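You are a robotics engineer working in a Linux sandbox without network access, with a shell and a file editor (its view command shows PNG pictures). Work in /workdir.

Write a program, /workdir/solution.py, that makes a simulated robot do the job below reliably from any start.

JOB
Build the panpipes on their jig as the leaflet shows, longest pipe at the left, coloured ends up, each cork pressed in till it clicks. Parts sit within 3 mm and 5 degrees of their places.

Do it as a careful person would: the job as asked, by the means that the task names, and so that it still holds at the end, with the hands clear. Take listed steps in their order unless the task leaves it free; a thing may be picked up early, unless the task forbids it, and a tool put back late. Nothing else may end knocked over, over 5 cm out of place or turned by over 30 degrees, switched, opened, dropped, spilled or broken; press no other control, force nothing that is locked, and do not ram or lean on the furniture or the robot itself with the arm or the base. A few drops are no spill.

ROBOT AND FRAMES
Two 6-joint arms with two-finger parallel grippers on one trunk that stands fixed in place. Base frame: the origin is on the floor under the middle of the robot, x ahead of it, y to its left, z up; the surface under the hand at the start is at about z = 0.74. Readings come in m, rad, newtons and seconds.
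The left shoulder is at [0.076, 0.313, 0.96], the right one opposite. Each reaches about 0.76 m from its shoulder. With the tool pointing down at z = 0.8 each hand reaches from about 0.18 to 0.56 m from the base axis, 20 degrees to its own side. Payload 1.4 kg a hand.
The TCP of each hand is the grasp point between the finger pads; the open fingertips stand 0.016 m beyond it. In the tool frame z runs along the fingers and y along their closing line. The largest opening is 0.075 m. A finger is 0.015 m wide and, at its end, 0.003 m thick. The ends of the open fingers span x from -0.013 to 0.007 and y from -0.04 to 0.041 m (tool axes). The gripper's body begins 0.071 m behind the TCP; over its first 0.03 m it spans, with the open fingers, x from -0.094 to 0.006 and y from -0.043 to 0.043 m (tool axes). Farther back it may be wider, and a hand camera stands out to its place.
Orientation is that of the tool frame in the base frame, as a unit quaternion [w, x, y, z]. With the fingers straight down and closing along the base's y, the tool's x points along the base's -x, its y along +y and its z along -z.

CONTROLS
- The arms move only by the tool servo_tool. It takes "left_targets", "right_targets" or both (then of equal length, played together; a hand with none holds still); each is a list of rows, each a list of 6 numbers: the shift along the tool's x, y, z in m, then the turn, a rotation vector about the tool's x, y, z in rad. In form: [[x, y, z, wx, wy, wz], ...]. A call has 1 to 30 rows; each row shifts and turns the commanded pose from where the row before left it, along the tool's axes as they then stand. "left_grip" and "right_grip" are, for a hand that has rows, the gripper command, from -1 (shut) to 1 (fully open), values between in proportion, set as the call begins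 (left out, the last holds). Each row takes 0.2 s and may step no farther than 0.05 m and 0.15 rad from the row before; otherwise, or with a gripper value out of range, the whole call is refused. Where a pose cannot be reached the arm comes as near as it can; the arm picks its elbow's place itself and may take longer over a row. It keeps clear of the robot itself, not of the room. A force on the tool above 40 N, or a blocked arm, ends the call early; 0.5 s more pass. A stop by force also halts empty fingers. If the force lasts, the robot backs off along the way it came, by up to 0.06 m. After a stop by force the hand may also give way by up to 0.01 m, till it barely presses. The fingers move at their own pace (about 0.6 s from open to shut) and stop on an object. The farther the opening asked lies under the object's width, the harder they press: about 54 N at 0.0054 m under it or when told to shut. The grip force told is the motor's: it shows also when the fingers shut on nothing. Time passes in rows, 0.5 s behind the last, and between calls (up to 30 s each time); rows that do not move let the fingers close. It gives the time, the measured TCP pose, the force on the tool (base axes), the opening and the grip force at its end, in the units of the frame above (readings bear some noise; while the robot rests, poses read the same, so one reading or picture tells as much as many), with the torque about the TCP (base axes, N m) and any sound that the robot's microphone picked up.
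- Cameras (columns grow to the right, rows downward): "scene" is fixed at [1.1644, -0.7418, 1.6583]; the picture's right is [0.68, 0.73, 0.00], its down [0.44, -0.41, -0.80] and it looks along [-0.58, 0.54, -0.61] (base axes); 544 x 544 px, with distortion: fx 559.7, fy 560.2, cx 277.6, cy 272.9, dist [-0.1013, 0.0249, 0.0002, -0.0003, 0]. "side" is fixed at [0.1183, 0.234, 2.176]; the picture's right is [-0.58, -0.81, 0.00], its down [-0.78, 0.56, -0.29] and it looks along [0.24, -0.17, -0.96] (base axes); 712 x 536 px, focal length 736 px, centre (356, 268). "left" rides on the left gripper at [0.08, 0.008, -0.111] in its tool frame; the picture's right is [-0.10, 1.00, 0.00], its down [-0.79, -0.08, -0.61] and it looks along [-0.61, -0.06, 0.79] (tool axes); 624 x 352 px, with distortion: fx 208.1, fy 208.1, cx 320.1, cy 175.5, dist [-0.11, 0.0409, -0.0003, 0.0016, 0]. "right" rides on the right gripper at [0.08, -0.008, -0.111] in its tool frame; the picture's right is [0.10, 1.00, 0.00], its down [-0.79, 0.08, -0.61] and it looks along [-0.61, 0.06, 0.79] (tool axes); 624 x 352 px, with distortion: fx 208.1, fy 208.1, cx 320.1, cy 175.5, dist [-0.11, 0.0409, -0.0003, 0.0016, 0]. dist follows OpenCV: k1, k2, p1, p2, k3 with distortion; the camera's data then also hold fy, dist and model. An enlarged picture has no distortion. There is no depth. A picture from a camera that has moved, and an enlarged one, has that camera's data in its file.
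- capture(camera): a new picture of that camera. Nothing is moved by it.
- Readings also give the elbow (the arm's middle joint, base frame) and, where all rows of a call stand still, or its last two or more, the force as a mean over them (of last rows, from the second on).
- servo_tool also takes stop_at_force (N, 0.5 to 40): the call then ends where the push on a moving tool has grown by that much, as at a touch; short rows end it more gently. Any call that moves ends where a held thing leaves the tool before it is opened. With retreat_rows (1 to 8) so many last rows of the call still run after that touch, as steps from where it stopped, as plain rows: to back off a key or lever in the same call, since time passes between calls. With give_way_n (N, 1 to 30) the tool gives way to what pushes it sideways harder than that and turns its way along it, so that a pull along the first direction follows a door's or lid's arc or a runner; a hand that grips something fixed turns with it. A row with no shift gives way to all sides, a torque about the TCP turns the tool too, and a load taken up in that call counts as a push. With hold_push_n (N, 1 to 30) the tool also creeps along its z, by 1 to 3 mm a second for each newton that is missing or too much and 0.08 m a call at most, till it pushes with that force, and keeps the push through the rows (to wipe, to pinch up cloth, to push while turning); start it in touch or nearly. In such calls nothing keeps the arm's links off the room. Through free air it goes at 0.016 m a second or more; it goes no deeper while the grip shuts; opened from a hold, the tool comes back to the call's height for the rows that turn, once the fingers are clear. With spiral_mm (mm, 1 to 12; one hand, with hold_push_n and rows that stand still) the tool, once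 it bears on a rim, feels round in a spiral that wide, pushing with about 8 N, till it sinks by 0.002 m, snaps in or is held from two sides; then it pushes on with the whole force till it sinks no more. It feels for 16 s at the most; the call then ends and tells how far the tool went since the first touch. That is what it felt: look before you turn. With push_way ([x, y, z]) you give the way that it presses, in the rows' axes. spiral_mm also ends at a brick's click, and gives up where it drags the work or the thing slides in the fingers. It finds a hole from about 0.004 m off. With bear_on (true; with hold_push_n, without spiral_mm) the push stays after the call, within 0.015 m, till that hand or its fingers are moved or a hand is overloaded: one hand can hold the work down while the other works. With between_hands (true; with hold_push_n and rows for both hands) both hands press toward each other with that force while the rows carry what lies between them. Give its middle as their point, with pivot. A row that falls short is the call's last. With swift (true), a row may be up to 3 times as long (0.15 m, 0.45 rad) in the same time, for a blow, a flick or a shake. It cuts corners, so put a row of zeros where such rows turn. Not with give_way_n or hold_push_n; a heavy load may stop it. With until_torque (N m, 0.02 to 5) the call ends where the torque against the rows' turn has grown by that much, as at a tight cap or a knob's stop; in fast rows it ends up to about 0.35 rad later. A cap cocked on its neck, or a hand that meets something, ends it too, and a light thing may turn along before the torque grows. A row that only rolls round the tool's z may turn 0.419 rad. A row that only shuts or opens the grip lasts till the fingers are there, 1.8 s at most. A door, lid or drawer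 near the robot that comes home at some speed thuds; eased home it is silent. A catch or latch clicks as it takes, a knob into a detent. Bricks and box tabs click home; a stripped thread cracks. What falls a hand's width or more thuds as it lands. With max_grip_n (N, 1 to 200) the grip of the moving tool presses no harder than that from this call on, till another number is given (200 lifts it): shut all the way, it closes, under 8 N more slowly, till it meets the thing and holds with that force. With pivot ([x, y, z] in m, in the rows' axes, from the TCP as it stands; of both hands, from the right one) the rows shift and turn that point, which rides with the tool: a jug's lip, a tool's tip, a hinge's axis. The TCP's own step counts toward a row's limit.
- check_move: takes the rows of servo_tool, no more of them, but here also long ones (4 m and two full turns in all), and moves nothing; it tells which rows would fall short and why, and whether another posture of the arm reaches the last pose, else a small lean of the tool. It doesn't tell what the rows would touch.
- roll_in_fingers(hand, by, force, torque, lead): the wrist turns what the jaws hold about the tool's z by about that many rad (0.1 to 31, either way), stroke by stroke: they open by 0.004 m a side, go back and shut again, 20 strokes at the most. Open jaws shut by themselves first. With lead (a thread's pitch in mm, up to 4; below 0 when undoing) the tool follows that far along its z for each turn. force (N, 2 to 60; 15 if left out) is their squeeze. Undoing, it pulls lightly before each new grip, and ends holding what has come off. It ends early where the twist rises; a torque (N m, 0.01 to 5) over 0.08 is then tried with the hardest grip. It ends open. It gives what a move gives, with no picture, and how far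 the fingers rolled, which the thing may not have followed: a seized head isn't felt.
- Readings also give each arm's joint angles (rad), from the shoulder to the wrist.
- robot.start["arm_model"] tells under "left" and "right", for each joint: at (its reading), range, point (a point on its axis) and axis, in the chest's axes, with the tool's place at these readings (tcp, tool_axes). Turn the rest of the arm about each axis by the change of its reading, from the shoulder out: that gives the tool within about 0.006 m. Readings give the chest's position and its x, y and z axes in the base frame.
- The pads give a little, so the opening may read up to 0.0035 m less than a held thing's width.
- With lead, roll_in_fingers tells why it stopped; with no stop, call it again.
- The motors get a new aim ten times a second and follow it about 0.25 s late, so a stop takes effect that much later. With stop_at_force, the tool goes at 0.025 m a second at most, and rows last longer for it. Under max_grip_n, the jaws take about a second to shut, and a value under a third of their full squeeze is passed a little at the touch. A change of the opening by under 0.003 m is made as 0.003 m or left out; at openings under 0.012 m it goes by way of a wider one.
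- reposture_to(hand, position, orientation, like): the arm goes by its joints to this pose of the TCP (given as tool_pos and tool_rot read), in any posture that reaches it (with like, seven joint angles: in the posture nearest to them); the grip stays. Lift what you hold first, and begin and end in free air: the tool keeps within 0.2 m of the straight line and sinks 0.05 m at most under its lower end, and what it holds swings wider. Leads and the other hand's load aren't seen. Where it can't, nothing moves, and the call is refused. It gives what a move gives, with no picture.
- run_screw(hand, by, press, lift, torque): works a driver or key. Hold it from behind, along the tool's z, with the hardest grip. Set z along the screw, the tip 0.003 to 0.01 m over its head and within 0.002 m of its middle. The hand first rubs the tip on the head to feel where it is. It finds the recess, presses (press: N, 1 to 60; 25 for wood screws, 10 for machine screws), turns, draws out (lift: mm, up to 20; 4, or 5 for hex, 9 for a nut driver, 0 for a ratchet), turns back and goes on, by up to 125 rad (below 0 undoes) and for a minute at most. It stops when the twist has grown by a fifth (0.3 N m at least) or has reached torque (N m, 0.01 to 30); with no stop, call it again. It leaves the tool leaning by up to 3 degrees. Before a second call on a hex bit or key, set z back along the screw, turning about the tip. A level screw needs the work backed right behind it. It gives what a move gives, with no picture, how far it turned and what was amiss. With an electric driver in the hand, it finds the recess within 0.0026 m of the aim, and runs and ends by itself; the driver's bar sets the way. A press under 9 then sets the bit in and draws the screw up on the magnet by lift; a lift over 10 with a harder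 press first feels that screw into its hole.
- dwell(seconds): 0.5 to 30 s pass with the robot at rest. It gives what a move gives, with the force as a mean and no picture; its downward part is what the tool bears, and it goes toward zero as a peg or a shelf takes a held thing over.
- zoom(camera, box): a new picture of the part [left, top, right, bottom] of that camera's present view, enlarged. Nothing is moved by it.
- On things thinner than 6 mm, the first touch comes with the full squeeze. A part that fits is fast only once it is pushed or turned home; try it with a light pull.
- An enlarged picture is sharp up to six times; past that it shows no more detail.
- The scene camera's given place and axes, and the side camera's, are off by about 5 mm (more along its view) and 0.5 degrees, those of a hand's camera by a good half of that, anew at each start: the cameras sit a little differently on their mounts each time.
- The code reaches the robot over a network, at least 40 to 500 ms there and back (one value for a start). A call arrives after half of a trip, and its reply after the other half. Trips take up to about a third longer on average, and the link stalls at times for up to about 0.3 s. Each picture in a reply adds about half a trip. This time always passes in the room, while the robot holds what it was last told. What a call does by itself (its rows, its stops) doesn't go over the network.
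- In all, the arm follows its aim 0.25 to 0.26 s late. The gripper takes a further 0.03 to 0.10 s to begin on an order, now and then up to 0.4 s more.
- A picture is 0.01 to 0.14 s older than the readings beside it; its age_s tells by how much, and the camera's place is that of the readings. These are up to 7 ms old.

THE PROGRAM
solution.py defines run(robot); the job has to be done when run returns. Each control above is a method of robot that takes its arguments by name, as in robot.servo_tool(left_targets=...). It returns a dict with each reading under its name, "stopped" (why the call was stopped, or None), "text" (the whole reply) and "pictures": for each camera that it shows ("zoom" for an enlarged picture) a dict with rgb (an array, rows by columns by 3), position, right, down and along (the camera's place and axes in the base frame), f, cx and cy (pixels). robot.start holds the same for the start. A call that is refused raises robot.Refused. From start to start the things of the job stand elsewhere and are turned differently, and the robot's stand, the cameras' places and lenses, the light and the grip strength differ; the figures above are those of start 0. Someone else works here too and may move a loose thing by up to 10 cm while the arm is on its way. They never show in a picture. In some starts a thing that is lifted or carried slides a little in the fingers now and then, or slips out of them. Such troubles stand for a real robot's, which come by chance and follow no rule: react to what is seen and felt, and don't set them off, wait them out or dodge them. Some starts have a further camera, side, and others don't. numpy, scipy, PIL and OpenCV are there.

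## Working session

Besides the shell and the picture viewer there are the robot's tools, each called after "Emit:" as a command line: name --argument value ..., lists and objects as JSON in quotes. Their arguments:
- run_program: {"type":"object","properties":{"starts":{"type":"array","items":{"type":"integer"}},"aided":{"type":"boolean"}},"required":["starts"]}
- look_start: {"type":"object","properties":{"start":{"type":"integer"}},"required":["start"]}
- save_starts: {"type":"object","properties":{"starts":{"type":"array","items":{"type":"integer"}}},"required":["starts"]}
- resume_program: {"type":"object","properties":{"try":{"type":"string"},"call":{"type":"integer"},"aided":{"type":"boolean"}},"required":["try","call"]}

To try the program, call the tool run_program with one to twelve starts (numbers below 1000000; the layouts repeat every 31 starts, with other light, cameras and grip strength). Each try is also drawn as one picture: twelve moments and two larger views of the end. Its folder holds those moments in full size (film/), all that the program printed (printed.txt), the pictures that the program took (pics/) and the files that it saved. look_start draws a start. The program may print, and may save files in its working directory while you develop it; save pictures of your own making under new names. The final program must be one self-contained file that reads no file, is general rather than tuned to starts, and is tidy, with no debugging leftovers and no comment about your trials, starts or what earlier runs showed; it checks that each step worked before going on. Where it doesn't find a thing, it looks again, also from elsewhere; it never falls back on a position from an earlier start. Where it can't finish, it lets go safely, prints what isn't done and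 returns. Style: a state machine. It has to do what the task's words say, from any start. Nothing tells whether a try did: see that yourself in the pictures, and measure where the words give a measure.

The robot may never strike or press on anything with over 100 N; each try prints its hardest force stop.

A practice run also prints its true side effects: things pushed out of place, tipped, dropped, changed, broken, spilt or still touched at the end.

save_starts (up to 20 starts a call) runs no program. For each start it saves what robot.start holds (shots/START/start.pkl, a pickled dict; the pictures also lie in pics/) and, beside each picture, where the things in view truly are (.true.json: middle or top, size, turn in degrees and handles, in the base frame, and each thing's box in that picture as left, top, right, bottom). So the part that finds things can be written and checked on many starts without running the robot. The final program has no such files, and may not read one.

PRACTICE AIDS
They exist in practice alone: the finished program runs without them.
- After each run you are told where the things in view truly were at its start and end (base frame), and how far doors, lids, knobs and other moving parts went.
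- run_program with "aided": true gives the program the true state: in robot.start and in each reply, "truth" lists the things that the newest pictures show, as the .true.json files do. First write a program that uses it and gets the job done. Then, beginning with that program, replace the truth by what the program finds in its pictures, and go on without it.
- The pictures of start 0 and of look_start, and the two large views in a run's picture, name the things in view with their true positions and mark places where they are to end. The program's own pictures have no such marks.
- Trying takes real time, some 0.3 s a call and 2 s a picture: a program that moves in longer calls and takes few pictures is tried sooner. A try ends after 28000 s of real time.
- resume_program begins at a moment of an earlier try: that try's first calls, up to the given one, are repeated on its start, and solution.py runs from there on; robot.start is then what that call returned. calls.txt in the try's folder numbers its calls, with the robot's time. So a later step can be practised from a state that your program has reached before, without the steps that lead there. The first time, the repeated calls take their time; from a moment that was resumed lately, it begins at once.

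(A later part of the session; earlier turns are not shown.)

Emit:
run_program --starts '[143,144,145,169,125,149,140,142]'

```text
start 143: the program ran to its end; ended at 1385 s after 857 calls; force stops 0; side effects: none; picture: runs/043_start143/film.png
truly, at the start (base frame, m): plain band middle [0.569, 0.024, 0.748], turned -95.0 degrees; strap band middle [0.651, -0.016, 0.748], turned -108.0 degrees; cane pipe middle [0.472, 0.356, 0.838], turned -89.0 degrees; cane pipe middle [0.474, 0.304, 0.829], turned -89.0 degrees; cane pipe middle [0.471, 0.408, 0.821], turned -89.0 degrees; cane pipe middle [0.419, 0.407, 0.81], turned -89.0 degrees; cane pipe middle [0.422, 0.303, 0.804], turned -89.0 degrees; cane pipe middle [0.368, 0.354, 0.797], turned -89.0 degrees; cane pipe middle [0.37, 0.302, 0.792], turned -89.0 degrees; cane pipe middle [0.367, 0.406, 0.788], turned -89.0 degrees; tuning cork middle [0.388, -0.026, 0.749], turned 10.0 degrees; tuning cork middle [0.457, -0.218, 0.76], turned -73.0 degrees; tuning cork middle [0.382, -0.199, 0.749], turned -25.0 degrees; tuning cork middle [0.51, -0.062, 0.749], turned -156.0 degrees; tuning cork middle [0.515, -0.249, 0.76], turned -73.0 degrees; tuning cork middle [0.533, -0.146, 0.76], turned -73.0 degrees
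truly, at the end (base frame, m): plain band middle [0.46, 0.079, 0.778], turned -90.0 degrees; strap band middle [0.46, 0.079, 0.81], turned -90.0 degrees; cane pipe middle [0.46, 0.153, 0.846], turned -170.0 degrees; cane pipe middle [0.46, 0.132, 0.837], turned 113.0 degrees; cane pipe middle [0.46, 0.111, 0.829], turned -160.0 degrees; cane pipe middle [0.46, 0.09, 0.819], turned -76.0 degrees; cane pipe middle [0.46, 0.069, 0.812], turned -180.0 degrees; cane pipe middle [0.46, 0.048, 0.805], turned 150.0 degrees; cane pipe middle [0.46, 0.027, 0.801], turned -91.0 degrees; cane pipe middle [0.46, 0.006, 0.796], turned 140.0 degrees; tuning cork middle [0.46, 0.111, 0.9], turned -70.0 degrees; tuning cork middle [0.46, 0.132, 0.916], turned 19.0 degrees; tuning cork middle [0.46, 0.153, 0.934], turned 90.0 degrees; tuning cork middle [0.46, 0.006, 0.835], turned -81.0 degrees; tuning cork middle [0.46, 0.09, 0.879], turned 21.0 degrees; tuning cork middle [0.46, 0.027, 0.843], turned 20.0 degrees
calls 857 real 1630s cpu 146s mem 185/369 open 0 clicked 8 unseen []

start 144: the program ran to its end; ended at 1799 s after 990 calls; force stops 0; side effects: none; picture: runs/043_start144/film.png
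truly, at the start (base frame, m): plain band middle [0.255, 0.194, 0.748], turned -108.0 degrees; strap band middle [0.322, -0.047, 0.748], turned -107.0 degrees; cane pipe middle [0.599, 0.316, 0.838], turned -86.0 degrees; cane pipe middle [0.602, 0.265, 0.829], turned -86.0 degrees; cane pipe middle [0.595, 0.368, 0.821], turned -86.0 degrees; cane pipe middle [0.543, 0.365, 0.81], turned -86.0 degrees; cane pipe middle [0.55, 0.261, 0.804], turned -86.0 degrees; cane pipe middle [0.495, 0.31, 0.797], turned -86.0 degrees; cane pipe middle [0.498, 0.258, 0.792], turned -86.0 degrees; cane pipe middle [0.492, 0.362, 0.788], turned -86.0 degrees; tuning cork middle [0.414, -0.068, 0.749], turned 161.0 degrees; tuning cork middle [0.443, -0.21, 0.76], turned -90.0 degrees; tuning cork middle [0.391, -0.232, 0.749], turned -63.0 degrees; tuning cork middle [0.478, -0.109, 0.749], turned 11.0 degrees; tuning cork middle [0.481, -0.289, 0.749], turned 103.0 degrees; tuning cork middle [0.529, -0.083, 0.749], turned 125.0 degrees
truly, at the end (base frame, m): plain band middle [0.46, 0.03, 0.778], turned -90.0 degrees; strap band middle [0.46, 0.029, 0.81], turned -90.0 degrees; cane pipe middle [0.46, 0.103, 0.846], turned 180.0 degrees; cane pipe middle [0.46, 0.082, 0.837], turned 170.0 degrees; cane pipe middle [0.46, 0.061, 0.829], turned 170.0 degrees; cane pipe middle [0.46, 0.04, 0.819], turned 101.0 degrees; cane pipe middle [0.46, 0.019, 0.813], turned -169.0 degrees; cane pipe middle [0.46, -0.002, 0.805], turned -70.0 degrees; cane pipe middle [0.46, -0.023, 0.801], turned -38.0 degrees; cane pipe middle [0.46, -0.044, 0.796], turned -21.0 degrees; tuning cork middle [0.46, -0.023, 0.843], turned -61.0 degrees; tuning cork middle [0.46, 0.061, 0.9], turned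 20.0 degrees; tuning cork middle [0.46, 0.103, 0.934], turned 90.0 degrees; tuning cork middle [0.46, -0.044, 0.835], turned -6.0 degrees; tuning cork middle [0.46, 0.082, 0.916], turned -89.0 degrees; tuning cork middle [0.46, 0.019, 0.867], turned -81.0 degrees
calls 990 real 2061s cpu 193s mem 191/377 open 0 clicked 8 unseen []
10 search plain band
75 carry: the pipe 4 is not seen over its place
303 insert: the pipe 7 sticks on its way down
369 approach: the pipe 8 is not where it was
369 search pipe 8
580 approach: the cork lies the other way round
738 approach: the fingers have no room at the cork
805 grasp: the fingers did not close on the cork
811 search cork
822 grasp: the right arm does not get where it is sent
826 search cork
831 approach: the cork is not where it was
831 search cork
840 approach: the right arm does not get where it is sent

start 145: the program ran to its end; ended at 1459 s after 901 calls; force stops 0; side effects: none; picture: runs/043_start145/film.png
truly, at the start (base frame, m): plain band middle [0.602, 0.05, 0.748], turned -180.0 degrees; strap band middle [0.4, 0.137, 0.748], turned -94.0 degrees; cane pipe middle [0.571, 0.323, 0.838], turned -95.0 degrees; cane pipe middle [0.567, 0.271, 0.829], turned -95.0 degrees; cane pipe middle [0.576, 0.375, 0.821], turned -95.0 degrees; cane pipe middle [0.525, 0.38, 0.81], turned -95.0 degrees; cane pipe middle [0.515, 0.276, 0.804], turned -95.0 degrees; cane pipe middle [0.468, 0.333, 0.797], turned -95.0 degrees; cane pipe middle [0.463, 0.281, 0.792], turned -95.0 degrees; cane pipe middle [0.473, 0.385, 0.788], turned -95.0 degrees; tuning cork middle [0.393, -0.138, 0.749], turned 33.0 degrees; tuning cork middle [0.401, -0.184, 0.749], turned 79.0 degrees; tuning cork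 middle [0.383, -0.239, 0.749], turned 141.0 degrees; tuning cork middle [0.471, -0.085, 0.749], turned -117.0 degrees; tuning cork middle [0.467, -0.28, 0.749], turned 102.0 degrees; tuning cork middle [0.567, -0.109, 0.749], turned 77.0 degrees
truly, at the end (base frame, m): plain band middle [0.46, 0.08, 0.778], turned 90.0 degrees; strap band middle [0.461, 0.08, 0.81], turned -90.0 degrees; cane pipe middle [0.46, 0.153, 0.846], turned -103.0 degrees; cane pipe middle [0.46, 0.133, 0.837], turned -170.0 degrees; cane pipe middle [0.46, 0.111, 0.829], turned 168.0 degrees; cane pipe middle [0.46, 0.09, 0.819], turned -90.0 degrees; cane pipe middle [0.46, 0.069, 0.812], turned -180.0 degrees; cane pipe middle [0.46, 0.048, 0.805], turned 150.0 degrees; cane pipe middle [0.46, 0.027, 0.801], turned -33.0 degrees; cane pipe middle [0.46, 0.007, 0.796], turned 149.0 degrees; tuning cork middle [0.46, 0.09, 0.879], turned -70.0 degrees; tuning cork middle [0.46, 0.111, 0.9], turned -110.0 degrees; tuning cork middle [0.46, 0.133, 0.916], turned -111.0 degrees; tuning cork middle [0.46, 0.027, 0.843], turned -136.0 degrees; tuning cork middle [0.46, 0.153, 0.934], turned -150.0 degrees; tuning cork middle [0.46, 0.007, 0.835], turned -79.0 degrees
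calls 901 real 1679s cpu 151s mem 189/551 open 0 clicked 8 unseen []
179 carry: the pipe 1 is not seen over its place
305 insert: the pipe 7 sticks on its way down
776 search cork

start 169: the program ran to its end; ended at 1462 s after 936 calls; force stops 0; side effects: none; picture: runs/043_start169/film.png
truly, at the start (base frame, m): plain band middle [0.569, 0.102, 0.748], turned -89.0 degrees; strap band middle [0.635, 0.152, 0.748], turned -87.0 degrees; cane pipe middle [0.421, 0.299, 0.838], turned -65.0 degrees; cane pipe middle [0.443, 0.252, 0.829], turned -65.0 degrees; cane pipe middle [0.4, 0.346, 0.821], turned -65.0 degrees; cane pipe middle [0.352, 0.324, 0.81], turned -65.0 degrees; cane pipe middle [0.396, 0.23, 0.804], turned -65.0 degrees; cane pipe middle [0.327, 0.255, 0.797], turned -65.0 degrees; cane pipe middle [0.349, 0.208, 0.792], turned -65.0 degrees; cane pipe middle [0.305, 0.302, 0.788], turned -65.0 degrees; tuning cork middle [0.372, -0.128, 0.76], turned -79.0 degrees; tuning cork middle [0.38, -0.174, 0.76], turned -79.0 degrees; tuning cork middle [0.443, -0.281, 0.749], turned 53.0 degrees; tuning cork middle [0.418, -0.119, 0.76], turned -79.0 degrees; tuning cork middle [0.5, -0.299, 0.749], turned -41.0 degrees; tuning cork middle [0.597, -0.109, 0.749], turned -37.0 degrees
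truly, at the end (base frame, m): plain band middle [0.46, 0.08, 0.778], turned -90.0 degrees; strap band middle [0.461, 0.08, 0.81], turned 90.0 degrees; cane pipe middle [0.46, 0.153, 0.846], turned -160.0 degrees; cane pipe middle [0.46, 0.132, 0.837], turned 140.0 degrees; cane pipe middle [0.46, 0.111, 0.829], turned -150.0 degrees; cane pipe middle [0.46, 0.091, 0.819], turned -90.0 degrees; cane pipe middle [0.46, 0.069, 0.812], turned 180.0 degrees; cane pipe middle [0.46, 0.048, 0.805], turned -3.0 degrees; cane pipe middle [0.46, 0.027, 0.801], turned 19.0 degrees; cane pipe middle [0.46, 0.006, 0.796], turned -58.0 degrees; tuning cork middle [0.46, 0.153, 0.934], turned -80.0 degrees; tuning cork middle [0.46, 0.132, 0.916], turned -80.0 degrees; tuning cork middle [0.46, 0.111, 0.9], turned -69.0 degrees; tuning cork middle [0.46, 0.069, 0.867], turned -120.0 degrees; tuning cork middle [0.46, 0.091, 0.879], turned -70.0 degrees; tuning cork middle [0.46, 0.006, 0.835], turned -59.0 degrees
calls 936 real 1694s cpu 146s mem 232/239 open 0 clicked 8 unseen []
276 insert: the pipe 6 sticks on its way down
332 insert: the pipe 7 sticks on its way down

start 125: the program ran to its end; ended at 1453 s after 925 calls; force stops 0; side effects: none; picture: runs/043_start125/film.png
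truly, at the start (base frame, m): plain band middle [0.288, -0.011, 0.748], turned 68.0 degrees; strap band middle [0.596, 0.03, 0.748], turned 92.0 degrees; cane pipe middle [0.544, 0.25, 0.838], turned -87.0 degrees; cane pipe middle [0.547, 0.198, 0.829], turned -87.0 degrees; cane pipe middle [0.542, 0.302, 0.821], turned -87.0 degrees; cane pipe middle [0.49, 0.299, 0.81], turned -87.0 degrees; cane pipe middle [0.495, 0.195, 0.804], turned -87.0 degrees; cane pipe middle [0.44, 0.244, 0.797], turned -87.0 degrees; cane pipe middle [0.443, 0.192, 0.792], turned -87.0 degrees; cane pipe middle [0.438, 0.296, 0.788], turned -87.0 degrees; tuning cork middle [0.395, -0.163, 0.749], turned 5.0 degrees; tuning cork middle [0.394, -0.245, 0.749], turned -131.0 degrees; tuning cork middle [0.417, -0.336, 0.749], turned -88.0 degrees; tuning cork middle [0.501, -0.168, 0.749], turned 37.0 degrees; tuning cork middle [0.48, -0.343, 0.749], turned 33.0 degrees; tuning cork middle [0.608, -0.181, 0.749], turned -128.0 degrees
truly, at the end (base frame, m): plain band middle [0.46, -0.02, 0.778], turned 90.0 degrees; strap band middle [0.46, -0.02, 0.81], turned 90.0 degrees; cane pipe middle [0.46, 0.053, 0.846], turned -132.0 degrees; cane pipe middle [0.46, 0.032, 0.837], turned -160.0 degrees; cane pipe middle [0.46, 0.011, 0.829], turned -159.0 degrees; cane pipe middle [0.46, -0.01, 0.819], turned -90.0 degrees; cane pipe middle [0.46, -0.031, 0.812], turned -40.0 degrees; cane pipe middle [0.46, -0.052, 0.805], turned -50.0 degrees; cane pipe middle [0.46, -0.073, 0.801], turned -41.0 degrees; cane pipe middle [0.46, -0.094, 0.796], turned -61.0 degrees; tuning cork middle [0.461, 0.011, 0.9], turned -77.0 degrees; tuning cork middle [0.46, -0.031, 0.867], turned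 -91.0 degrees; tuning cork middle [0.46, -0.073, 0.843], turned -60.0 degrees; tuning cork middle [0.46, -0.01, 0.879], turned -82.0 degrees; tuning cork middle [0.46, 0.032, 0.916], turned -70.0 degrees; tuning cork middle [0.46, -0.052, 0.852], turned -110.0 degrees
calls 925 real 1699s cpu 150s mem 227/328 open 0 clicked 8 unseen []

start 149: the program ran to its end; ended at 1677 s after 898 calls; force stops 0; side effects: none; picture: runs/043_start149/film.png
truly, at the start (base frame, m): plain band middle [0.545, -0.038, 0.748], turned -88.0 degrees; strap band middle [0.645, -0.031, 0.748], turned 101.0 degrees; cane pipe middle [0.554, 0.26, 0.838], turned -80.0 degrees; cane pipe middle [0.563, 0.209, 0.829], turned -80.0 degrees; cane pipe middle [0.545, 0.311, 0.821], turned -80.0 degrees; cane pipe middle [0.494, 0.302, 0.81], turned -80.0 degrees; cane pipe middle [0.512, 0.2, 0.804], turned -80.0 degrees; cane pipe middle [0.452, 0.242, 0.797], turned -80.0 degrees; cane pipe middle [0.461, 0.191, 0.792], turned -80.0 degrees; cane pipe middle [0.443, 0.293, 0.788], turned -80.0 degrees; tuning cork middle [0.406, -0.19, 0.749], turned 91.0 degrees; tuning cork middle [0.386, -0.282, 0.749], turned -89.0 degrees; tuning cork middle [0.422, -0.333, 0.749], turned -79.0 degrees; tuning cork middle [0.482, -0.161, 0.749], turned 87.0 degrees; tuning cork middle [0.49, -0.307, 0.76], turned -90.0 degrees; tuning cork middle [0.584, -0.244, 0.749], turned -89.0 degrees
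truly, at the end (base frame, m): plain band middle [0.46, -0.021, 0.778], turned -90.0 degrees; strap band middle [0.46, -0.021, 0.81], turned 90.0 degrees; cane pipe middle [0.46, 0.053, 0.846], turned -138.0 degrees; cane pipe middle [0.46, 0.033, 0.837], turned 169.0 degrees; cane pipe middle [0.46, 0.011, 0.829], turned -160.0 degrees; cane pipe middle [0.46, -0.01, 0.819], turned -90.0 degrees; cane pipe middle [0.46, -0.031, 0.812], turned -36.0 degrees; cane pipe middle [0.46, -0.051, 0.805], turned -40.0 degrees; cane pipe middle [0.46, -0.073, 0.801], turned -52.0 degrees; cane pipe middle [0.46, -0.093, 0.796], turned -60.0 degrees; tuning cork middle [0.46, -0.031, 0.867], turned -63.0 degrees; tuning cork middle [0.46, -0.01, 0.879], turned -110.0 degrees; tuning cork middle [0.46, 0.053, 0.934], turned -81.0 degrees; tuning cork middle [0.46, -0.093, 0.835], turned -112.0 degrees; tuning cork middle [0.46, 0.033, 0.916], turned 20.0 degrees; tuning cork middle [0.46, -0.051, 0.852], turned -60.0 degrees
calls 898 real 1888s cpu 158s mem 192/349 open 0 clicked 8 unseen []
10 search plain band

start 140: the program ran to its end; ended at 1586 s after 865 calls; force stops 0; side effects: none; picture: runs/043_start140/film.png
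truly, at the start (base frame, m): plain band middle [0.333, 0.018, 0.748], turned 47.0 degrees; strap band middle [0.6, 0.022, 0.748], turned -72.0 degrees; cane pipe middle [0.44, 0.27, 0.838], turned -87.0 degrees; cane pipe middle [0.443, 0.218, 0.829], turned -87.0 degrees; cane pipe middle [0.438, 0.322, 0.821], turned -87.0 degrees; cane pipe middle [0.386, 0.319, 0.81], turned -87.0 degrees; cane pipe middle [0.391, 0.215, 0.804], turned -87.0 degrees; cane pipe middle [0.337, 0.265, 0.797], turned -87.0 degrees; cane pipe middle [0.339, 0.213, 0.792], turned -87.0 degrees; cane pipe middle [0.334, 0.316, 0.788], turned -87.0 degrees; tuning cork middle [0.481, -0.185, 0.76], turned -78.0 degrees; tuning cork middle [0.359, -0.206, 0.749], turned 113.0 degrees; tuning cork middle [0.395, -0.263, 0.749], turned 94.0 degrees; tuning cork middle [0.527, -0.175, 0.76], turned -78.0 degrees; tuning cork middle [0.491, -0.325, 0.749], turned 1.0 degrees; tuning cork middle [0.573, -0.165, 0.76], turned -78.0 degrees
truly, at the end (base frame, m): plain band middle [0.46, 0.03, 0.778], turned -90.0 degrees; strap band middle [0.46, 0.029, 0.81], turned -90.0 degrees; cane pipe middle [0.46, 0.103, 0.846], turned -101.0 degrees; cane pipe middle [0.46, 0.082, 0.837], turned -170.0 degrees; cane pipe middle [0.46, 0.061, 0.829], turned -150.0 degrees; cane pipe middle [0.46, 0.04, 0.819], turned -90.0 degrees; cane pipe middle [0.46, 0.019, 0.812], turned -180.0 degrees; cane pipe middle [0.46, -0.002, 0.805], turned -60.0 degrees; cane pipe middle [0.46, -0.023, 0.801], turned -46.0 degrees; cane pipe middle [0.46, -0.044, 0.797], turned -80.0 degrees; tuning cork middle [0.46, 0.019, 0.867], turned -40.0 degrees; tuning cork middle [0.46, 0.082, 0.916], turned -83.0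 degrees; tuning cork middle [0.46, 0.103, 0.934], turned -90.0 degrees; tuning cork middle [0.46, -0.002, 0.852], turned -90.0 degrees; tuning cork middle [0.46, 0.04, 0.879], turned -70.0 degrees; tuning cork middle [0.46, -0.023, 0.843], turned -9.0 degrees
calls 865 real 1794s cpu 139s mem 203/307 open 0 clicked 8 unseen []

start 142: the program ran to its end; ended at 1903 s after 1104 calls; force stops 0; side effects: none; picture: runs/043_start142/film.png
truly, at the start (base frame, m): plain band middle [0.677, 0.045, 0.748], turned 75.0 degrees; strap band middle [0.575, -0.008, 0.748], turned -76.0 degrees; cane pipe middle [0.534, 0.294, 0.838], turned -120.0 degrees; cane pipe middle [0.508, 0.249, 0.829], turned -120.0 degrees; cane pipe middle [0.56, 0.339, 0.821], turned -120.0 degrees; cane pipe middle [0.516, 0.365, 0.81], turned -120.0 degrees; cane pipe middle [0.463, 0.276, 0.804], turned -120.0 degrees; cane pipe middle [0.444, 0.347, 0.797], turned -120.0 degrees; cane pipe middle [0.418, 0.302, 0.792], turned -120.0 degrees; cane pipe middle [0.471, 0.392, 0.788], turned -120.0 degrees; tuning cork middle [0.482, -0.107, 0.749], turned 12.0 degrees; tuning cork middle [0.434, -0.215, 0.76], turned -90.0 degrees; tuning cork middle [0.428, -0.312, 0.749], turned 171.0 degrees; tuning cork middle [0.481, -0.168, 0.76], turned -90.0 degrees; tuning cork middle [0.481, -0.262, 0.76], turned -90.0 degrees; tuning cork middle [0.598, -0.155, 0.749], turned -174.0 degrees
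truly, at the end (base frame, m): plain band middle [0.46, 0.03, 0.778], turned 90.0 degrees; strap band middle [0.461, 0.031, 0.81], turned -90.0 degrees; cane pipe middle [0.46, 0.103, 0.846], turned -160.0 degrees; cane pipe middle [0.46, 0.082, 0.837], turned -170.0 degrees; cane pipe middle [0.46, 0.061, 0.829], turned -170.0 degrees; cane pipe middle [0.46, 0.04, 0.819], turned -120.0 degrees; cane pipe middle [0.46, 0.019, 0.812], turned -93.0 degrees; cane pipe middle [0.46, -0.002, 0.805], turned -120.0 degrees; cane pipe middle [0.46, -0.023, 0.801], turned -90.0 degrees; cane pipe middle [0.46, -0.043, 0.796], turned -31.0 degrees; tuning cork middle [0.461, 0.082, 0.916], turned 165.0 degrees; tuning cork middle [0.46, 0.103, 0.934], turned -149.0 degrees; tuning cork middle [0.46, 0.019, 0.867], turned -121.0 degrees; tuning cork middle [0.46, 0.04, 0.879], turned 11.0 degrees; tuning cork middle [0.46, 0.061, 0.9], turned -110.0 degrees; tuning cork middle [0.46, -0.023, 0.843], turned -131.0 degrees
calls 1104 real 2206s cpu 165s mem 217/428 open 0 clicked 8 unseen []
309 insert: the pipe 6 sticks on its way down
315 carry: the pipe 6 has slid in the fingers
406 insert: the pipe 8 sticks on its way down
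424 insert: the pipe 8 sticks on its way down
446 insert: the pipe 8 sticks on its way down
464 insert: the pipe 8 sticks on its way down
```

```bash
cd /workdir && grep -c "ARM JUMP" runs/043_*/log.txt runs/041_*/log.txt runs/042_*/log.txt | tr '\n' ' '; echo; for d in runs/043_* ; do echo $d; grep "^.*##" $d/log.txt | sed -n '2p;$p' | cut -c1-220; done; grep -c '!!' runs/043_*/log.txt runs/041_*/log.txt runs/042_*/log.txt | tr '\n' ' '
```

```text
runs/043_start125/log.txt:1 runs/043_start140/log.txt:1 runs/043_start142/log.txt:1 runs/043_start143/log.txt:0 runs/043_start144/log.txt:0 runs/043_start145/log.txt:0 runs/043_start149/log.txt:1 runs/043_start169/log.txt:1 runs/041_start109/log.txt:0 runs/041_start110/log.txt:0 runs/041_start111/log.txt:1 runs/041_start112/log.txt:4 runs/041_start113/log.txt:5 runs/041_start114/log.txt:3 runs/041_start115/log.txt:0 runs/041_start116/log.txt:0 runs/042_start117/log.txt:0 runs/042_start118/log.txt:1 runs/042_start119/log.txt:0 runs/042_start120/log.txt:1 runs/042_start121/log.txt:0 runs/042_start122/log.txt:0 runs/042_start123/log.txt:0 runs/042_start138/log.txt:2 
runs/043_start125
## pipe 4 at [491.9 299.9 810.5] cost 0.2 left w18 h3/t21 -> jig [459.9  -8.4 760. ] 
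## cork at [ 353.6 -174.1  749. ] cost 1.8 right w18 h-11/t30 -> pipe 8 [458.9 -91.1 833.3] 
runs/043_start140
## pipe 4 at [385.8 318.1 810.5] cost 0.1 left w18 h3/t12 -> jig [459.9  39.  760.1] 
## cork at [ 403.8 -253.8  749. ] cost 1.7 right w18 h-62/t35 -> pipe 8 [459.6 -44.9 833.4] 
runs/043_start142
## plain band at [367.9 -28.1 748. ] cost 0.2 left w27 h-102/t15 -> jig [462.8  28.9 778.1] 
## cork at [391.  -70.5 749. ] cost 1.7 right w18 h119/t40 -> pipe 8 [460.1 -42.9 833.4] 
runs/043_start143
## pipe 4 at [427.5 402.4 810.6] cost 0.1 left w18 h61/t0 -> jig [464.2  87.3 759.8] 
## cork at [290.   16.4 749. ] cost 1.7 right w18 h61/t40 -> pipe 8 [459.5   5.5 832.7] 
runs/043_start144
## pipe 4 at [543.6 365.3 810.5] cost 0.2 left w18 h-106/t15 -> jig [459.6  40.4 760. ] 
## cork at [ 379.2 -227.3  749. ] cost 1.7 right w18 h78/t30 -> pipe 8 [459.  -43.4 832.9] 
runs/043_start145
## pipe 4 at [525.  381.1 810.5] cost 0.1 left w18 h-5/t12 -> jig [460.5  90.8 760. ] 
## cork at [360.6   1.3 749. ] cost 1.7 right w18 h64/t40 -> pipe 8 [458.9   7.1 833.2] 
runs/043_start149
## pipe 4 at [493.1 302.9 810.5] cost 0.2 left w18 h10/t21 -> jig [459.4  -8.2 760.1] 
## cork at [383.3 102.  749. ] cost 1.7 right w18 h58/t40 -> pipe 8 [459.8 -92.2 833. ] 
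runs/043_start169
## pipe 4 at [353.3 323.2 810.5] cost 0.1 left w18 h25/t12 -> jig [458.5  90.4 760.2] 
## cork at [ 597.9 -109.1  749. ] cost 5.0 right w18 h-29/t22 -> pipe 8 [459.4   5.3 833.2] 
runs/043_start125/log.txt:0 runs/043_start140/log.txt:0 runs/043_start142/log.txt:6 runs/043_start143/log.txt:0 runs/043_start144/log.txt:9 runs/043_start145/log.txt:2 runs/043_start149/log.txt:0 runs/043_start169/log.txt:2 runs/041_start109/log.txt:1 runs/041_start110/log.txt:0 runs/041_start111/log.txt:4 runs/041_start112/log.txt:0 runs/041_start113/log.txt:6 runs/041_start114/log.txt:1 runs/041_start115/log.txt:2 runs/041_start116/log.txt:0 runs/042_start117/log.txt:2 runs/042_start118/log.txt:0 runs/042_start119/log.txt:0 runs/042_start120/log.txt:0 runs/042_start121/log.txt:4 runs/042_start122/log.txt:1 runs/042_start123/log.txt:1 runs/042_start138/log.txt:5 
```

```bash
cd /workdir && cat src/80_job* 
```

```text
# ---------------------------------------------------------------- the job

GRIP_FORCE, PRESS_FORCES = 30, np.arange(4.0, 35.0, 3.0)
JIG_ZONE, BACK_ZONE = (0.33, 0.64, -0.18, 0.32), (0.6, 0.95, -0.25, 0.38)
LEFT_ZONE, RIGHT_ZONE = (0.21, 0.76, 0.0, 0.54), (0.21, 0.76, -0.42, 0.1)
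SEARCH_SPOTS = [(x, y) for x, ys in ((0.29, (0.25, -0.2, 0.03)), (0.68, (0.33, -0.15, 0.1)), (0.48, (-0.12, 0.1, -0.34, 0.34)),
                                     (0.29, (0.46, -0.42)), (0.64, (0.52, -0.38))) for y in ys]
NUDGED, ASKEW = spread((1.5, 1.5, 0.3), (0.3, 0.3, 3)), spread((3, 3, 3), (10, 10, 10))
UNSEATED = spread((0.7, 0.7, 3), (1, 1, 0.5))
RETRY_OFFSETS = np.array([(0, 0, 0), (0, 0, 0), (1, 0, 0), (-1, 0, 0), (0, 1, 0), (0, -1, 0)]) * MM
HOVER_OFFSETS = np.outer((0, -3, 3, -6, 6, -9, 9), EY * MM)
PLACE_TOLERANCE, TURN_TOLERANCE = 2.5 * MM, 3.5 * DEG
MOST_SETBACKS, MOST_PRESSES = 12, 4


def in_hand(part, shifts, turns):
    """A covariance that is given in the tool's axes, for a part that is held."""
    return carry_spread(spread(shifts, turns), inv(part.local))


def slips(part):
    """By how much a held part may have slid between the pads: a little, or much."""
    most = 3.7 if part.shape is CORK else 7.5
    return [in_hand(part, (1.8, 0.25, 1.8), (0.6, 2.4, 0.6)), in_hand(part, (most, 1, most), (2.5, 10, 2.5))]


def nudges(thing, slacks=(NUDGED, ASKEW)):
    """By how much a loose thing may have moved since it was seen."""
    return [level_spread(slack, thing.pose) for slack in slacks]


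def misplacement(part, berth):
    """How far a part is from its place in a berth, at the worse of its two ends along y, and by what angle it leans."""
    poses = inv(berth.pose) @ part.pose @ part.grips[0].turns
    ends = (part.shape.low + part.shape.high) / 2 + np.outer((-1, 1), EY * part.shape.high[1])
    return np.linalg.norm(apply(poses, ends) - ends, axis=-1).max(1).min(), angle_between(poses[0, :3, 2], EZ)


def sits_right(part):
    """Whether a part is in its berth, but for the height by which a cork stands proud till it has clicked."""
    distance, angle = misplacement(part, part.berth)
    return distance < PLACE_TOLERANCE + 0.003 * (part.shape is CORK and not part.clicked) and angle < TURN_TOLERANCE


class Job:
    """The state machine. Each state is a method that returns the name of the next state, or None at the end."""

    def __init__(self, robot):
        self.world = w = World(robot)
        self.refused = robot.Refused
        self.steps = [([part], w.homes[part]) for part in [w.plain] + w.pipes[3::-1] + w.pipes[4:] + [w.strap]]
        self.steps += [(w.corks, [mouth]) for mouth in w.mouths]
        self.state, self.trouble, self.setbacks, self.least_left = "survey", None, 0, np.inf
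        self.move, self.seat, self.sought, self.counted, self.unseen = NO_MOVE, None, None, False, []

    def advance(self):
        """Run one state. Setbacks are counted since the last progress."""
        try:
            self.state = getattr(self, self.state)()
        except (Mishap, self.refused) as trouble:
            self.setbacks, self.trouble = self.setbacks + 1, str(trouble)
            self.state = "recover" if self.setbacks < MOST_SETBACKS + 4 else "finish"

    def think_again(self, trouble):
        """Count a setback that needs no recovery."""
        self.setbacks, self.trouble = self.setbacks + 1, trouble
        return "choose"

    def open_steps(self):
        return [(parts, berths) for parts, berths in self.steps if not any(part.berth in berths for part in parts)]

    def undone(self):
        w = self.world
        return ([f"{parts[0].name} is not on {berths[0].base.name}" for parts, berths in self.open_steps()]
                + [f"the cork in {cork.parent.name} has not clicked" for cork in w.corks if cork.placed and not cork.clicked])

    # ------------------------------------------------------------ looking

    def park(self, arm):
        side = SIDE[arm.hand]
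        T = pose(tool_rotation(side * 20 * DEG, 15 * DEG), (0.25, 0.42 * side, 1.03))
        if norm(arm.pose[:3, 3] - T[:3, 3]) > 0.03:
            arm.travel(T, self.world.space(arm))

    def draw_back(self, arm, least=0.0):
        """Raise a hand into the clear."""
        height = max(0.01 * (len(self.world.space(arm).way_up(arm.chain.q)) - 1), least)
        if height:
            arm.rise(height)

    def look_at(self, points, subjects=(), distance=0.22, arm=None):
        """Take a picture of the points from a new place, with the nearer arm."""
        w = self.world
        arm = arm or min((a for a in w.arms if not a.load), key=lambda a: norm(arm_base(a.hand) - points.mean(0)))
        if not w.other(arm).load:
            self.park(w.other(arm))
        arm.travel(w.vantage(arm, points, subjects, distance), w.space(arm))
        view = w.picture(arm, points, 0.03)
        w.measure_all(view, (w.jig, w.stand, w.block))
        return view

    def survey(self):
        """Look over the table from above with both hands' cameras."""
        w = self.world
        for arm in w.arms:
            side = SIDE[arm.hand]
            arm.travel(pose(tool_rotation(-12 * side * DEG, 25 * DEG), (0.27, 0.04 + 0.2 * side, 1.08)), w.space(arm))
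        for arm in w.arms:
            w.measure_fingers(w.picture(arm, arm.fingertips(), 0.03), arm)
        for arm, zone, things in ((w.left, JIG_ZONE, [w.jig]), (w.right, JIG_ZONE, [w.jig]),
                                  (w.left, LEFT_ZONE, [w.stand, w.plain, w.strap]), (w.right, RIGHT_ZONE, [w.block, w.plain, w.strap]),
                                  (w.left, BACK_ZONE, [w.leaflet]), (w.right, BACK_ZONE, [w.leaflet])):
            view = w.picture(arm, corners_of(zone, 0.25 * (zone is BACK_ZONE)))
            for thing in things:
                w.measure(view, thing) if thing.known else w.find(view, thing, zone)
        return "choose"

    def count_corks(self):
        """Look for the corks in and round the block, from several sides, till all are found."""
        w, self.counted = self.world, True
        for cork in w.corks:
            if cork.parent is w.block:
                w.forget(cork)
        regions = [around(w.block.middle, margin) for margin in (0.14, 0.2, 0.14)] + regions_round(w.block.middle)
        for turn, region in enumerate(regions):
            view = self.look_at(corners_of(region), w.corks, 0.26) if turn else w.picture(w.right, corners_of(region))
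            w.measure_all(view, [w.block] + w.corks)
            if w.locate(view, w.corks, region):
                break
        return "choose"

    def search(self):
        """Look for a thing where it was last seen and round there, then all over the table."""
        w, thing = self.world, self.sought
        self.counted &= thing is not w.block
        likely = thing.last_seen if thing.last_seen is not None else w.block.middle if thing in w.corks else None
        near = [] if likely is None else [around(likely)] * 2 + regions_round(likely)
        for region in near + [around(spot) for spot in SEARCH_SPOTS] * 2:
            if w.locate(self.look_at(corners_of(region), distance=0.28), [thing], region):
                return "choose"
        self.trouble = f"the {thing.name} is not to be found"
        return "finish"

    def choose(self):
        """Decide what comes next."""
        w, self.move = self.world, NO_MOVE
        left = len(self.open_steps()) + len(self.undone())
        if left < self.least_left:
            self.least_left, self.setbacks, w.left.shunned, w.right.shunned = left, 0, [], []
        if self.setbacks >= MOST_SETBACKS:
            return "finish"
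        needed = [w.jig, w.stand, w.block, w.plain, w.strap] + [part for part in w.parts if part.last_seen is not None]
        self.sought = next((thing for thing in needed if not thing.known), None)
        if self.sought:
            return "search"
        if not self.counted:
            return "count_corks"
        if not self.open_steps():
            return "inspect" if all(cork.clicked for cork in w.corks) else "press"
        parts, berths = self.open_steps()[0]
        loose = [part for part in parts if part.known and not part.placed]
        self.move = plan_move(w, loose, berths) if loose else NO_MOVE
        if self.move.arm:
            return "approach"
        self.sought = next((part for part in parts if not part.known), None)
        if self.sought:
            return "search"
        self.move = NO_MOVE._replace(part=loose[RANDOM.integers(len(loose))])
        raise Mishap(f"no hand can take the {parts[0].name}")

    # ------------------------------------------------------------ taking a part

    def before_grip(self, distance):
        """The tool's pose on its way to the grip: from above, and for a band's wall through the band's opening."""
        _, _, part, hold, grips, _ = self.move
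        return shift(distance * unit(EZ + part.pose[:3, 2] * (grips.width == BAND_WALL))) @ part.pose @ hold

    def approach(self):
        """Bring the open fingers over the part, and make sure that it is still there, unless other things hide it."""
        w = self.world
        _, arm, part, hold, grips, _ = self.move
        opening = grips.width + PICK_PLAY
        self.park(w.other(arm))
        arm.come_near([self.before_grip(distance) for distance in (0.04, 0.06, 0.08)], w.space(arm, (opening, arm.gap)),
                      opening=opening, max_grip_n=200)
        for height in (0.02, 0.007):
            view = w.picture(arm, np.vstack([part.corners(), arm.fingertips()]), 0.02)
            w.measure_fingers(view, arm)
            doubtful = part
            if part.parent not in (w.stand, w.block):
                w.measure_all(view, (w.jig, w.stand, w.block))
            elif not w.follow([view], part.parent, nudges(part.parent, [NUDGED])):
                doubtful = part.parent
            if not part.parent and w.turn_round(view, part):
                return self.think_again(f"the {part.name} lies the other way round")
            found = w.follow([view], part, [UNSEATED] if part.berth else nudges(part))
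            if not found and (doubtful is not part or w.in_sight(view, part) > (2.5 if part.berth else 1.3) * ENOUGH_SEEN):
                w.forget(doubtful)
                raise Mishap(f"the {doubtful.name} is not where it was")
            if not np.isfinite(w.space(arm, [opening - 2], [part], alone=True).cost(part.pose @ hold, PICK_WAY, least=0)):
                return self.think_again(f"the fingers have no room at the {part.name}")
            arm.glide(self.before_grip(height), 1.0, 0.006)
        return "grasp"

    def grasp(self):
        """Shut the fingers on the part and lift it."""
        w = self.world
        _, arm, part, hold, grips, _ = self.move
        arm.glide(part.pose @ hold, 1.0, 0.004)
        arm.set_fingers(0, max_grip_n=GRIP_FORCE)
        if not grips.fits(arm.gap):
            raise Mishap(f"the fingers did not close on the {part.name}")
        rise = (part.berth.way if part.berth else PICK_WAY)[-1, 2, 3]
        w.put(part, arm.tool, inv(arm.pose) @ part.pose, np.eye(6))
        w.belief.restart(part, in_hand(part, (0.8, 0.6, 0.8), (0.7, 1.5, 1.0)))
        arm.load, start, w.heard["thud"] = part, arm.pose, 0
        for share in (0.35, 1.0):
            arm.line(raised(start, share * rise), 0.006)
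            arm.trim(0.6)
        self.check_hold()
        return "carry"

    def check_hold(self, look=True):
        """Make sure that the part is still between the fingers, and see how it sits there."""
        w = self.world
        _, arm, part, _, grips, _ = self.move
        if not grips.fits(arm.gap):
            raise Mishap(f"the {part.name} has slipped out of the fingers")
        if look and not grips.rough:
            view = w.picture(arm, np.vstack([part.corners(), arm.fingertips()]))
            w.measure_fingers(view, arm)
            if not w.follow([view], part, slips(part)):
                w.belief.loosen(part, slips(part)[0] / 4)

    # ------------------------------------------------------------ putting it in

    def seat_pose(self):
        return self.move.berth.pose @ self.seat

    def tool_goal(self, passage, height, offset=np.zeros(3)):
        """The tool's pose that holds the part at a height above its seat, in its stance for a gate."""
        return shift(offset) @ self.move.berth.lift(passage, height) @ self.seat_pose() @ inv(self.move.part.local)

    def marks(self, passage):
        """A gate's marks in the part's own frame."""
        return apply(inv(self.seat), passage.marks)

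    def zone(self, passage):
        """The points round a gate that have to be seen."""
        centres = apply(raised(self.move.berth.pose, passage.height), passage.marks)
        return (centres[:, None] + list(itertools.product((-0.012, 0.012), repeat=3))).reshape(-1, 3)

    def seat_costs(self, berth, least):
        """For each of the held part's turns: the cost of putting it into the berth like that."""
        _, arm, part, _, grips, _ = self.move
        space = self.world.space(arm, grips.gaps(RELEASE_PLAY), alone=True)
        return space.cost(berth.pose @ grips.turns @ inv(part.local), berth.way, least=least)

    def carry(self):
        """Take the part to above its berth, and let the other hand's camera watch."""
        w = self.world
        _, arm, part, _, grips, berth = self.move
        costs = self.seat_costs(berth, -0.001)
        if not np.isfinite(costs.min()):
            return "set_aside"
        self.seat = grips.turns[costs.argmin()]
        self.park(w.other(arm))
        arm.come_near([self.tool_goal(berth.gates[0], berth.entry + 0.016, offset) for offset in HOVER_OFFSETS], w.space(arm))
        self.check_hold(look=berth.lying)
        if not berth.lying:
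            watcher = w.other(arm)
            points = np.vstack([self.zone(passage) for passage in berth.gates])
            post = w.vantage(watcher, points, [part, berth.base, w.jig], 0.2, self.tool_goal(berth.gates[-1], 0))
            watcher.travel(post, w.space(watcher))
            self.watch(berth.gates[0], fingers=True)
            if not np.isfinite(self.seat_costs(berth, -0.001)[costs.argmin()]):
                raise Mishap(f"the {part.name} has slid in the fingers")
        return "insert"

    def set_aside(self):
        """The part can't go in as it is held: find a spare berth for it, to take it anew."""
        berths = spare_berths(self.world, self.move.part, 150)
        costs = [self.seat_costs(berth, 0.0).min() + berth.lying * 2 for berth in berths]
        if not np.isfinite(min(costs)):
            raise Mishap(f"there is no place to put the {self.move.part.name} down")
        self.move = self.move._replace(berth=berths[np.argmin(costs)])
        return "carry"

    def watch(self, passage, fingers=False):
        """Measure the part against its berth with both cameras."""
        w = self.world
        _, arm, part, _, _, berth = self.move
        self.check_hold(look=False)
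        w.belief.loosen(part, in_hand(part, 0.1, 0.1))
        margin, zone = 0.015 if part in w.corks else 0.03, self.zone(passage)
        views = [w.picture(arm, np.vstack([zone, part.corners()]), margin), w.picture(w.other(arm), zone, margin)]
        if fingers:
            w.measure_fingers(views[0], arm)
        for view in views:
            w.measure_all(view, w.landmarks(berth))
        if not w.follow(views, part, slips(part)):
            raise Mishap(f"the {part.name} is not seen over its place")

    def standing(self, passage):
        """How far the worst of a gate's marks is beside its line, and how far the highest is above its place in the seat."""
        marks = self.marks(passage)
        offsets = apply(self.move.part.pose, marks) - apply(self.move.berth.lift(passage, 0) @ self.seat_pose(), marks)
        return np.linalg.norm(offsets[:, :2], axis=1).max(), offsets[:, 2].max()

    def pass_gate(self, passage, stop):
        """Line the part up above a gate and lower it through; where it rests on the rim, lift it and try anew."""
        arm, part = self.move.arm, self.move.part
        for offset in RETRY_OFFSETS:
            for above in (0.006, 0.0025):
                points = apply(part.local, self.marks(passage))
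                arm.glide(self.tool_goal(passage, passage.height + above, offset), 0.9, 0.004, points, tries=3)
                self.watch(passage) if above > 0.003 else None
            for below in (0.001, 0.004, 0.0055):
                if self.standing(passage)[1] > passage.height - 0.0028:
                    arm.line(self.tool_goal(passage, max(passage.height - below, stop), offset), 0.002, points.mean(0))
            self.watch(passage)
            aside, height = self.standing(passage)
            if aside < 0.004 and height < passage.height - 0.0018:
                return
        raise Mishap(f"the {part.name} does not go in")

    def insert(self):
        """Lower the part through its gates, down to its seat."""
        w = self.world
        _, arm, part, _, _, berth = self.move
        stop = 0.0015 if part in w.corks and berth.final else -0.0012
        if berth.lying:
            arm.glide(self.tool_goal(NO_GATE, 0.006), 1.5, 0.004)
            arm.line(self.tool_goal(NO_GATE, stop), 0.002)
            return "release"
        for passage in berth.gates:
            self.pass_gate(passage, stop)
        while self.standing(passage)[1] > stop + 0.002:
            height = max(self.standing(passage)[1] - 0.01, stop)
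            arm.line(self.tool_goal(passage, height), 0.003, apply(part.local, self.marks(passage)).mean(0))
            if self.standing(passage)[1] > height + 0.0035:
                raise Mishap(f"the {part.name} sticks on its way down")
            if height == stop:
                break
        return "release"

    def release(self):
        """Let go, draw the hand out upward, and look whether the part sits where it should."""
        w = self.world
        _, arm, part, _, grips, berth = self.move
        arm.set_fingers(grips.width + RELEASE_PLAY, max_grip_n=200)
        arm.load = None
        self.setbacks += not berth.final
        if berth.base:
            w.seat(part, berth)
        else:
            w.put_on_table(part, berth.seat @ self.seat, spread((2, 2, 0.15), (0.08, 0.08, 3)))
        self.draw_back(arm, 0.035)
        if w.heard["thud"]:
            w.forget(part)
            raise Mishap(f"the {part.name} has fallen")
        if berth.base:
            self.confirm(part, [w.picture(eye, part.corners(), 0.02) for eye in (arm, w.other(arm))])
        else:
            self.look_again(part, w.picture(arm, part.corners(), 0.04))
        return "choose"

    def look_again(self, part, view):
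        """See where a part that isn't built in lies now, or forget it."""
        w = self.world
        if not (w.follow([view], part, [UNSEATED] if part.berth else nudges(part)) and w.measure(view, part, SURE_FIT)):
            w.forget(part)

    def confirm(self, part, views):
        """Make sure that a part sits in its berth: by these views, or else by a new look of either hand."""
        w, berth = self.world, part.berth
        for arm in [None] + w.arms:
            views = [self.look_at(part.corners(), [part], arm=arm)] if arm else views
            for view in views:
                w.measure_all(view, [thing for thing in w.landmarks(berth) if thing is not part])
            if w.follow(views, part, [UNSEATED, 9 * UNSEATED], POOR_FIT) and part.pose[2, 3] > berth.pose[2, 3] - PLACE_TOLERANCE:
                if sits_right(part):
                    return
                part.berth = None
                raise Mishap(f"the {part.name} does not sit right")
            w.seat(part, berth)
        w.forget(part)
        raise Mishap(f"the {part.name} is not seen in its place")

    # ------------------------------------------------------------ finishing

    def press(self):
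        """Press a cork home with the shut fingertips, till it clicks; one that stays silent may have clicked on going in."""
        w = self.world
        cork = min((cork for cork in w.corks if not cork.clicked), key=lambda cork: (cork.presses, w.mouths.index(cork.berth)))
        cork.presses += 1
        if cork.presses > MOST_PRESSES:
            return "finish"
        cost, arm, hold, point = plan_press(w, cork)
        if not np.isfinite(cost):
            raise Mishap("no hand can press the cork")
        self.park(w.other(arm))
        arm.come_near(upward(0.015, 0.025, 0.035) @ cork.pose @ hold, w.space(arm), opening=0, max_grip_n=200)
        view = w.picture(arm, np.vstack([cork.corners(), cork.parent.corners()]), 0.02)
        w.measure_fingers(view, arm)
        w.measure_all(view, w.landmarks(cork.berth))
        arm.glide(raised(cork.pose @ hold, 0.004), 1.0, 0.004, [point])
        clicked_before = cork.presses > 1 and w.heard["click"] > sum(each.clicked for each in w.corks)
        cork.clicked = arm.bear_down(cork.pose @ hold, point, PRESS_FORCES) or clicked_before
        arm.rise(0.011)
        if not cork.clicked:
            self.confirm(cork, [w.picture(arm, cork.corners(), 0.02)])
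            raise Mishap(f"the cork in {cork.parent.name} does not click")
        return "choose"

    def inspect(self):
        """Look over the finished panpipes from several sides, till each part has been seen in its place."""
        w = self.world
        self.unseen = list(w.parts)
        for arm in w.arms * 3:
            if self.unseen:
                view = self.look_at(np.vstack([part.corners() for part in self.unseen]), self.unseen, 0.22, arm)
                self.unseen = [part for part in self.unseen if not (w.measure(view, part) and sits_right(part))]
        return "finish"

    def recover(self):
        """Draw back upward, and go on from what the fingers still hold."""
        w = self.world
        _, arm, part, _, grips, berth = self.move
        if arm and arm.load and not grips.fits(arm.gap):
            w.forget(part)
            arm.load = None
        if arm and not arm.load and arm.gap < grips.width + 3:
            arm.set_fingers(grips.width + PICK_PLAY, max_grip_n=200)
        for each in w.arms:
            each.shunned.append(each.goal)
            self.draw_back(each)
        for thing in (w.stand, w.block):
            if arm and thing.known and norm(thing.middle - arm.goal[:3, 3]) < 0.2:
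                w.belief.loosen(thing, nudges(thing)[0])
        if arm and arm.load:
            return "set_aside" if berth.lying or self.setbacks % 4 == 3 or self.setbacks >= MOST_SETBACKS else "carry"
        if part and part.known and not part.placed:
            self.look_again(part, self.look_at(part.corners(), [part]))
        return "choose"

    def finish(self):
        """Set down what is still held, and take the hands away."""
        for arm in self.world.arms:
            with contextlib.suppress(Mishap, self.refused):
                if arm.load:
                    arm.set_down()
                self.park(arm)
        return None
```

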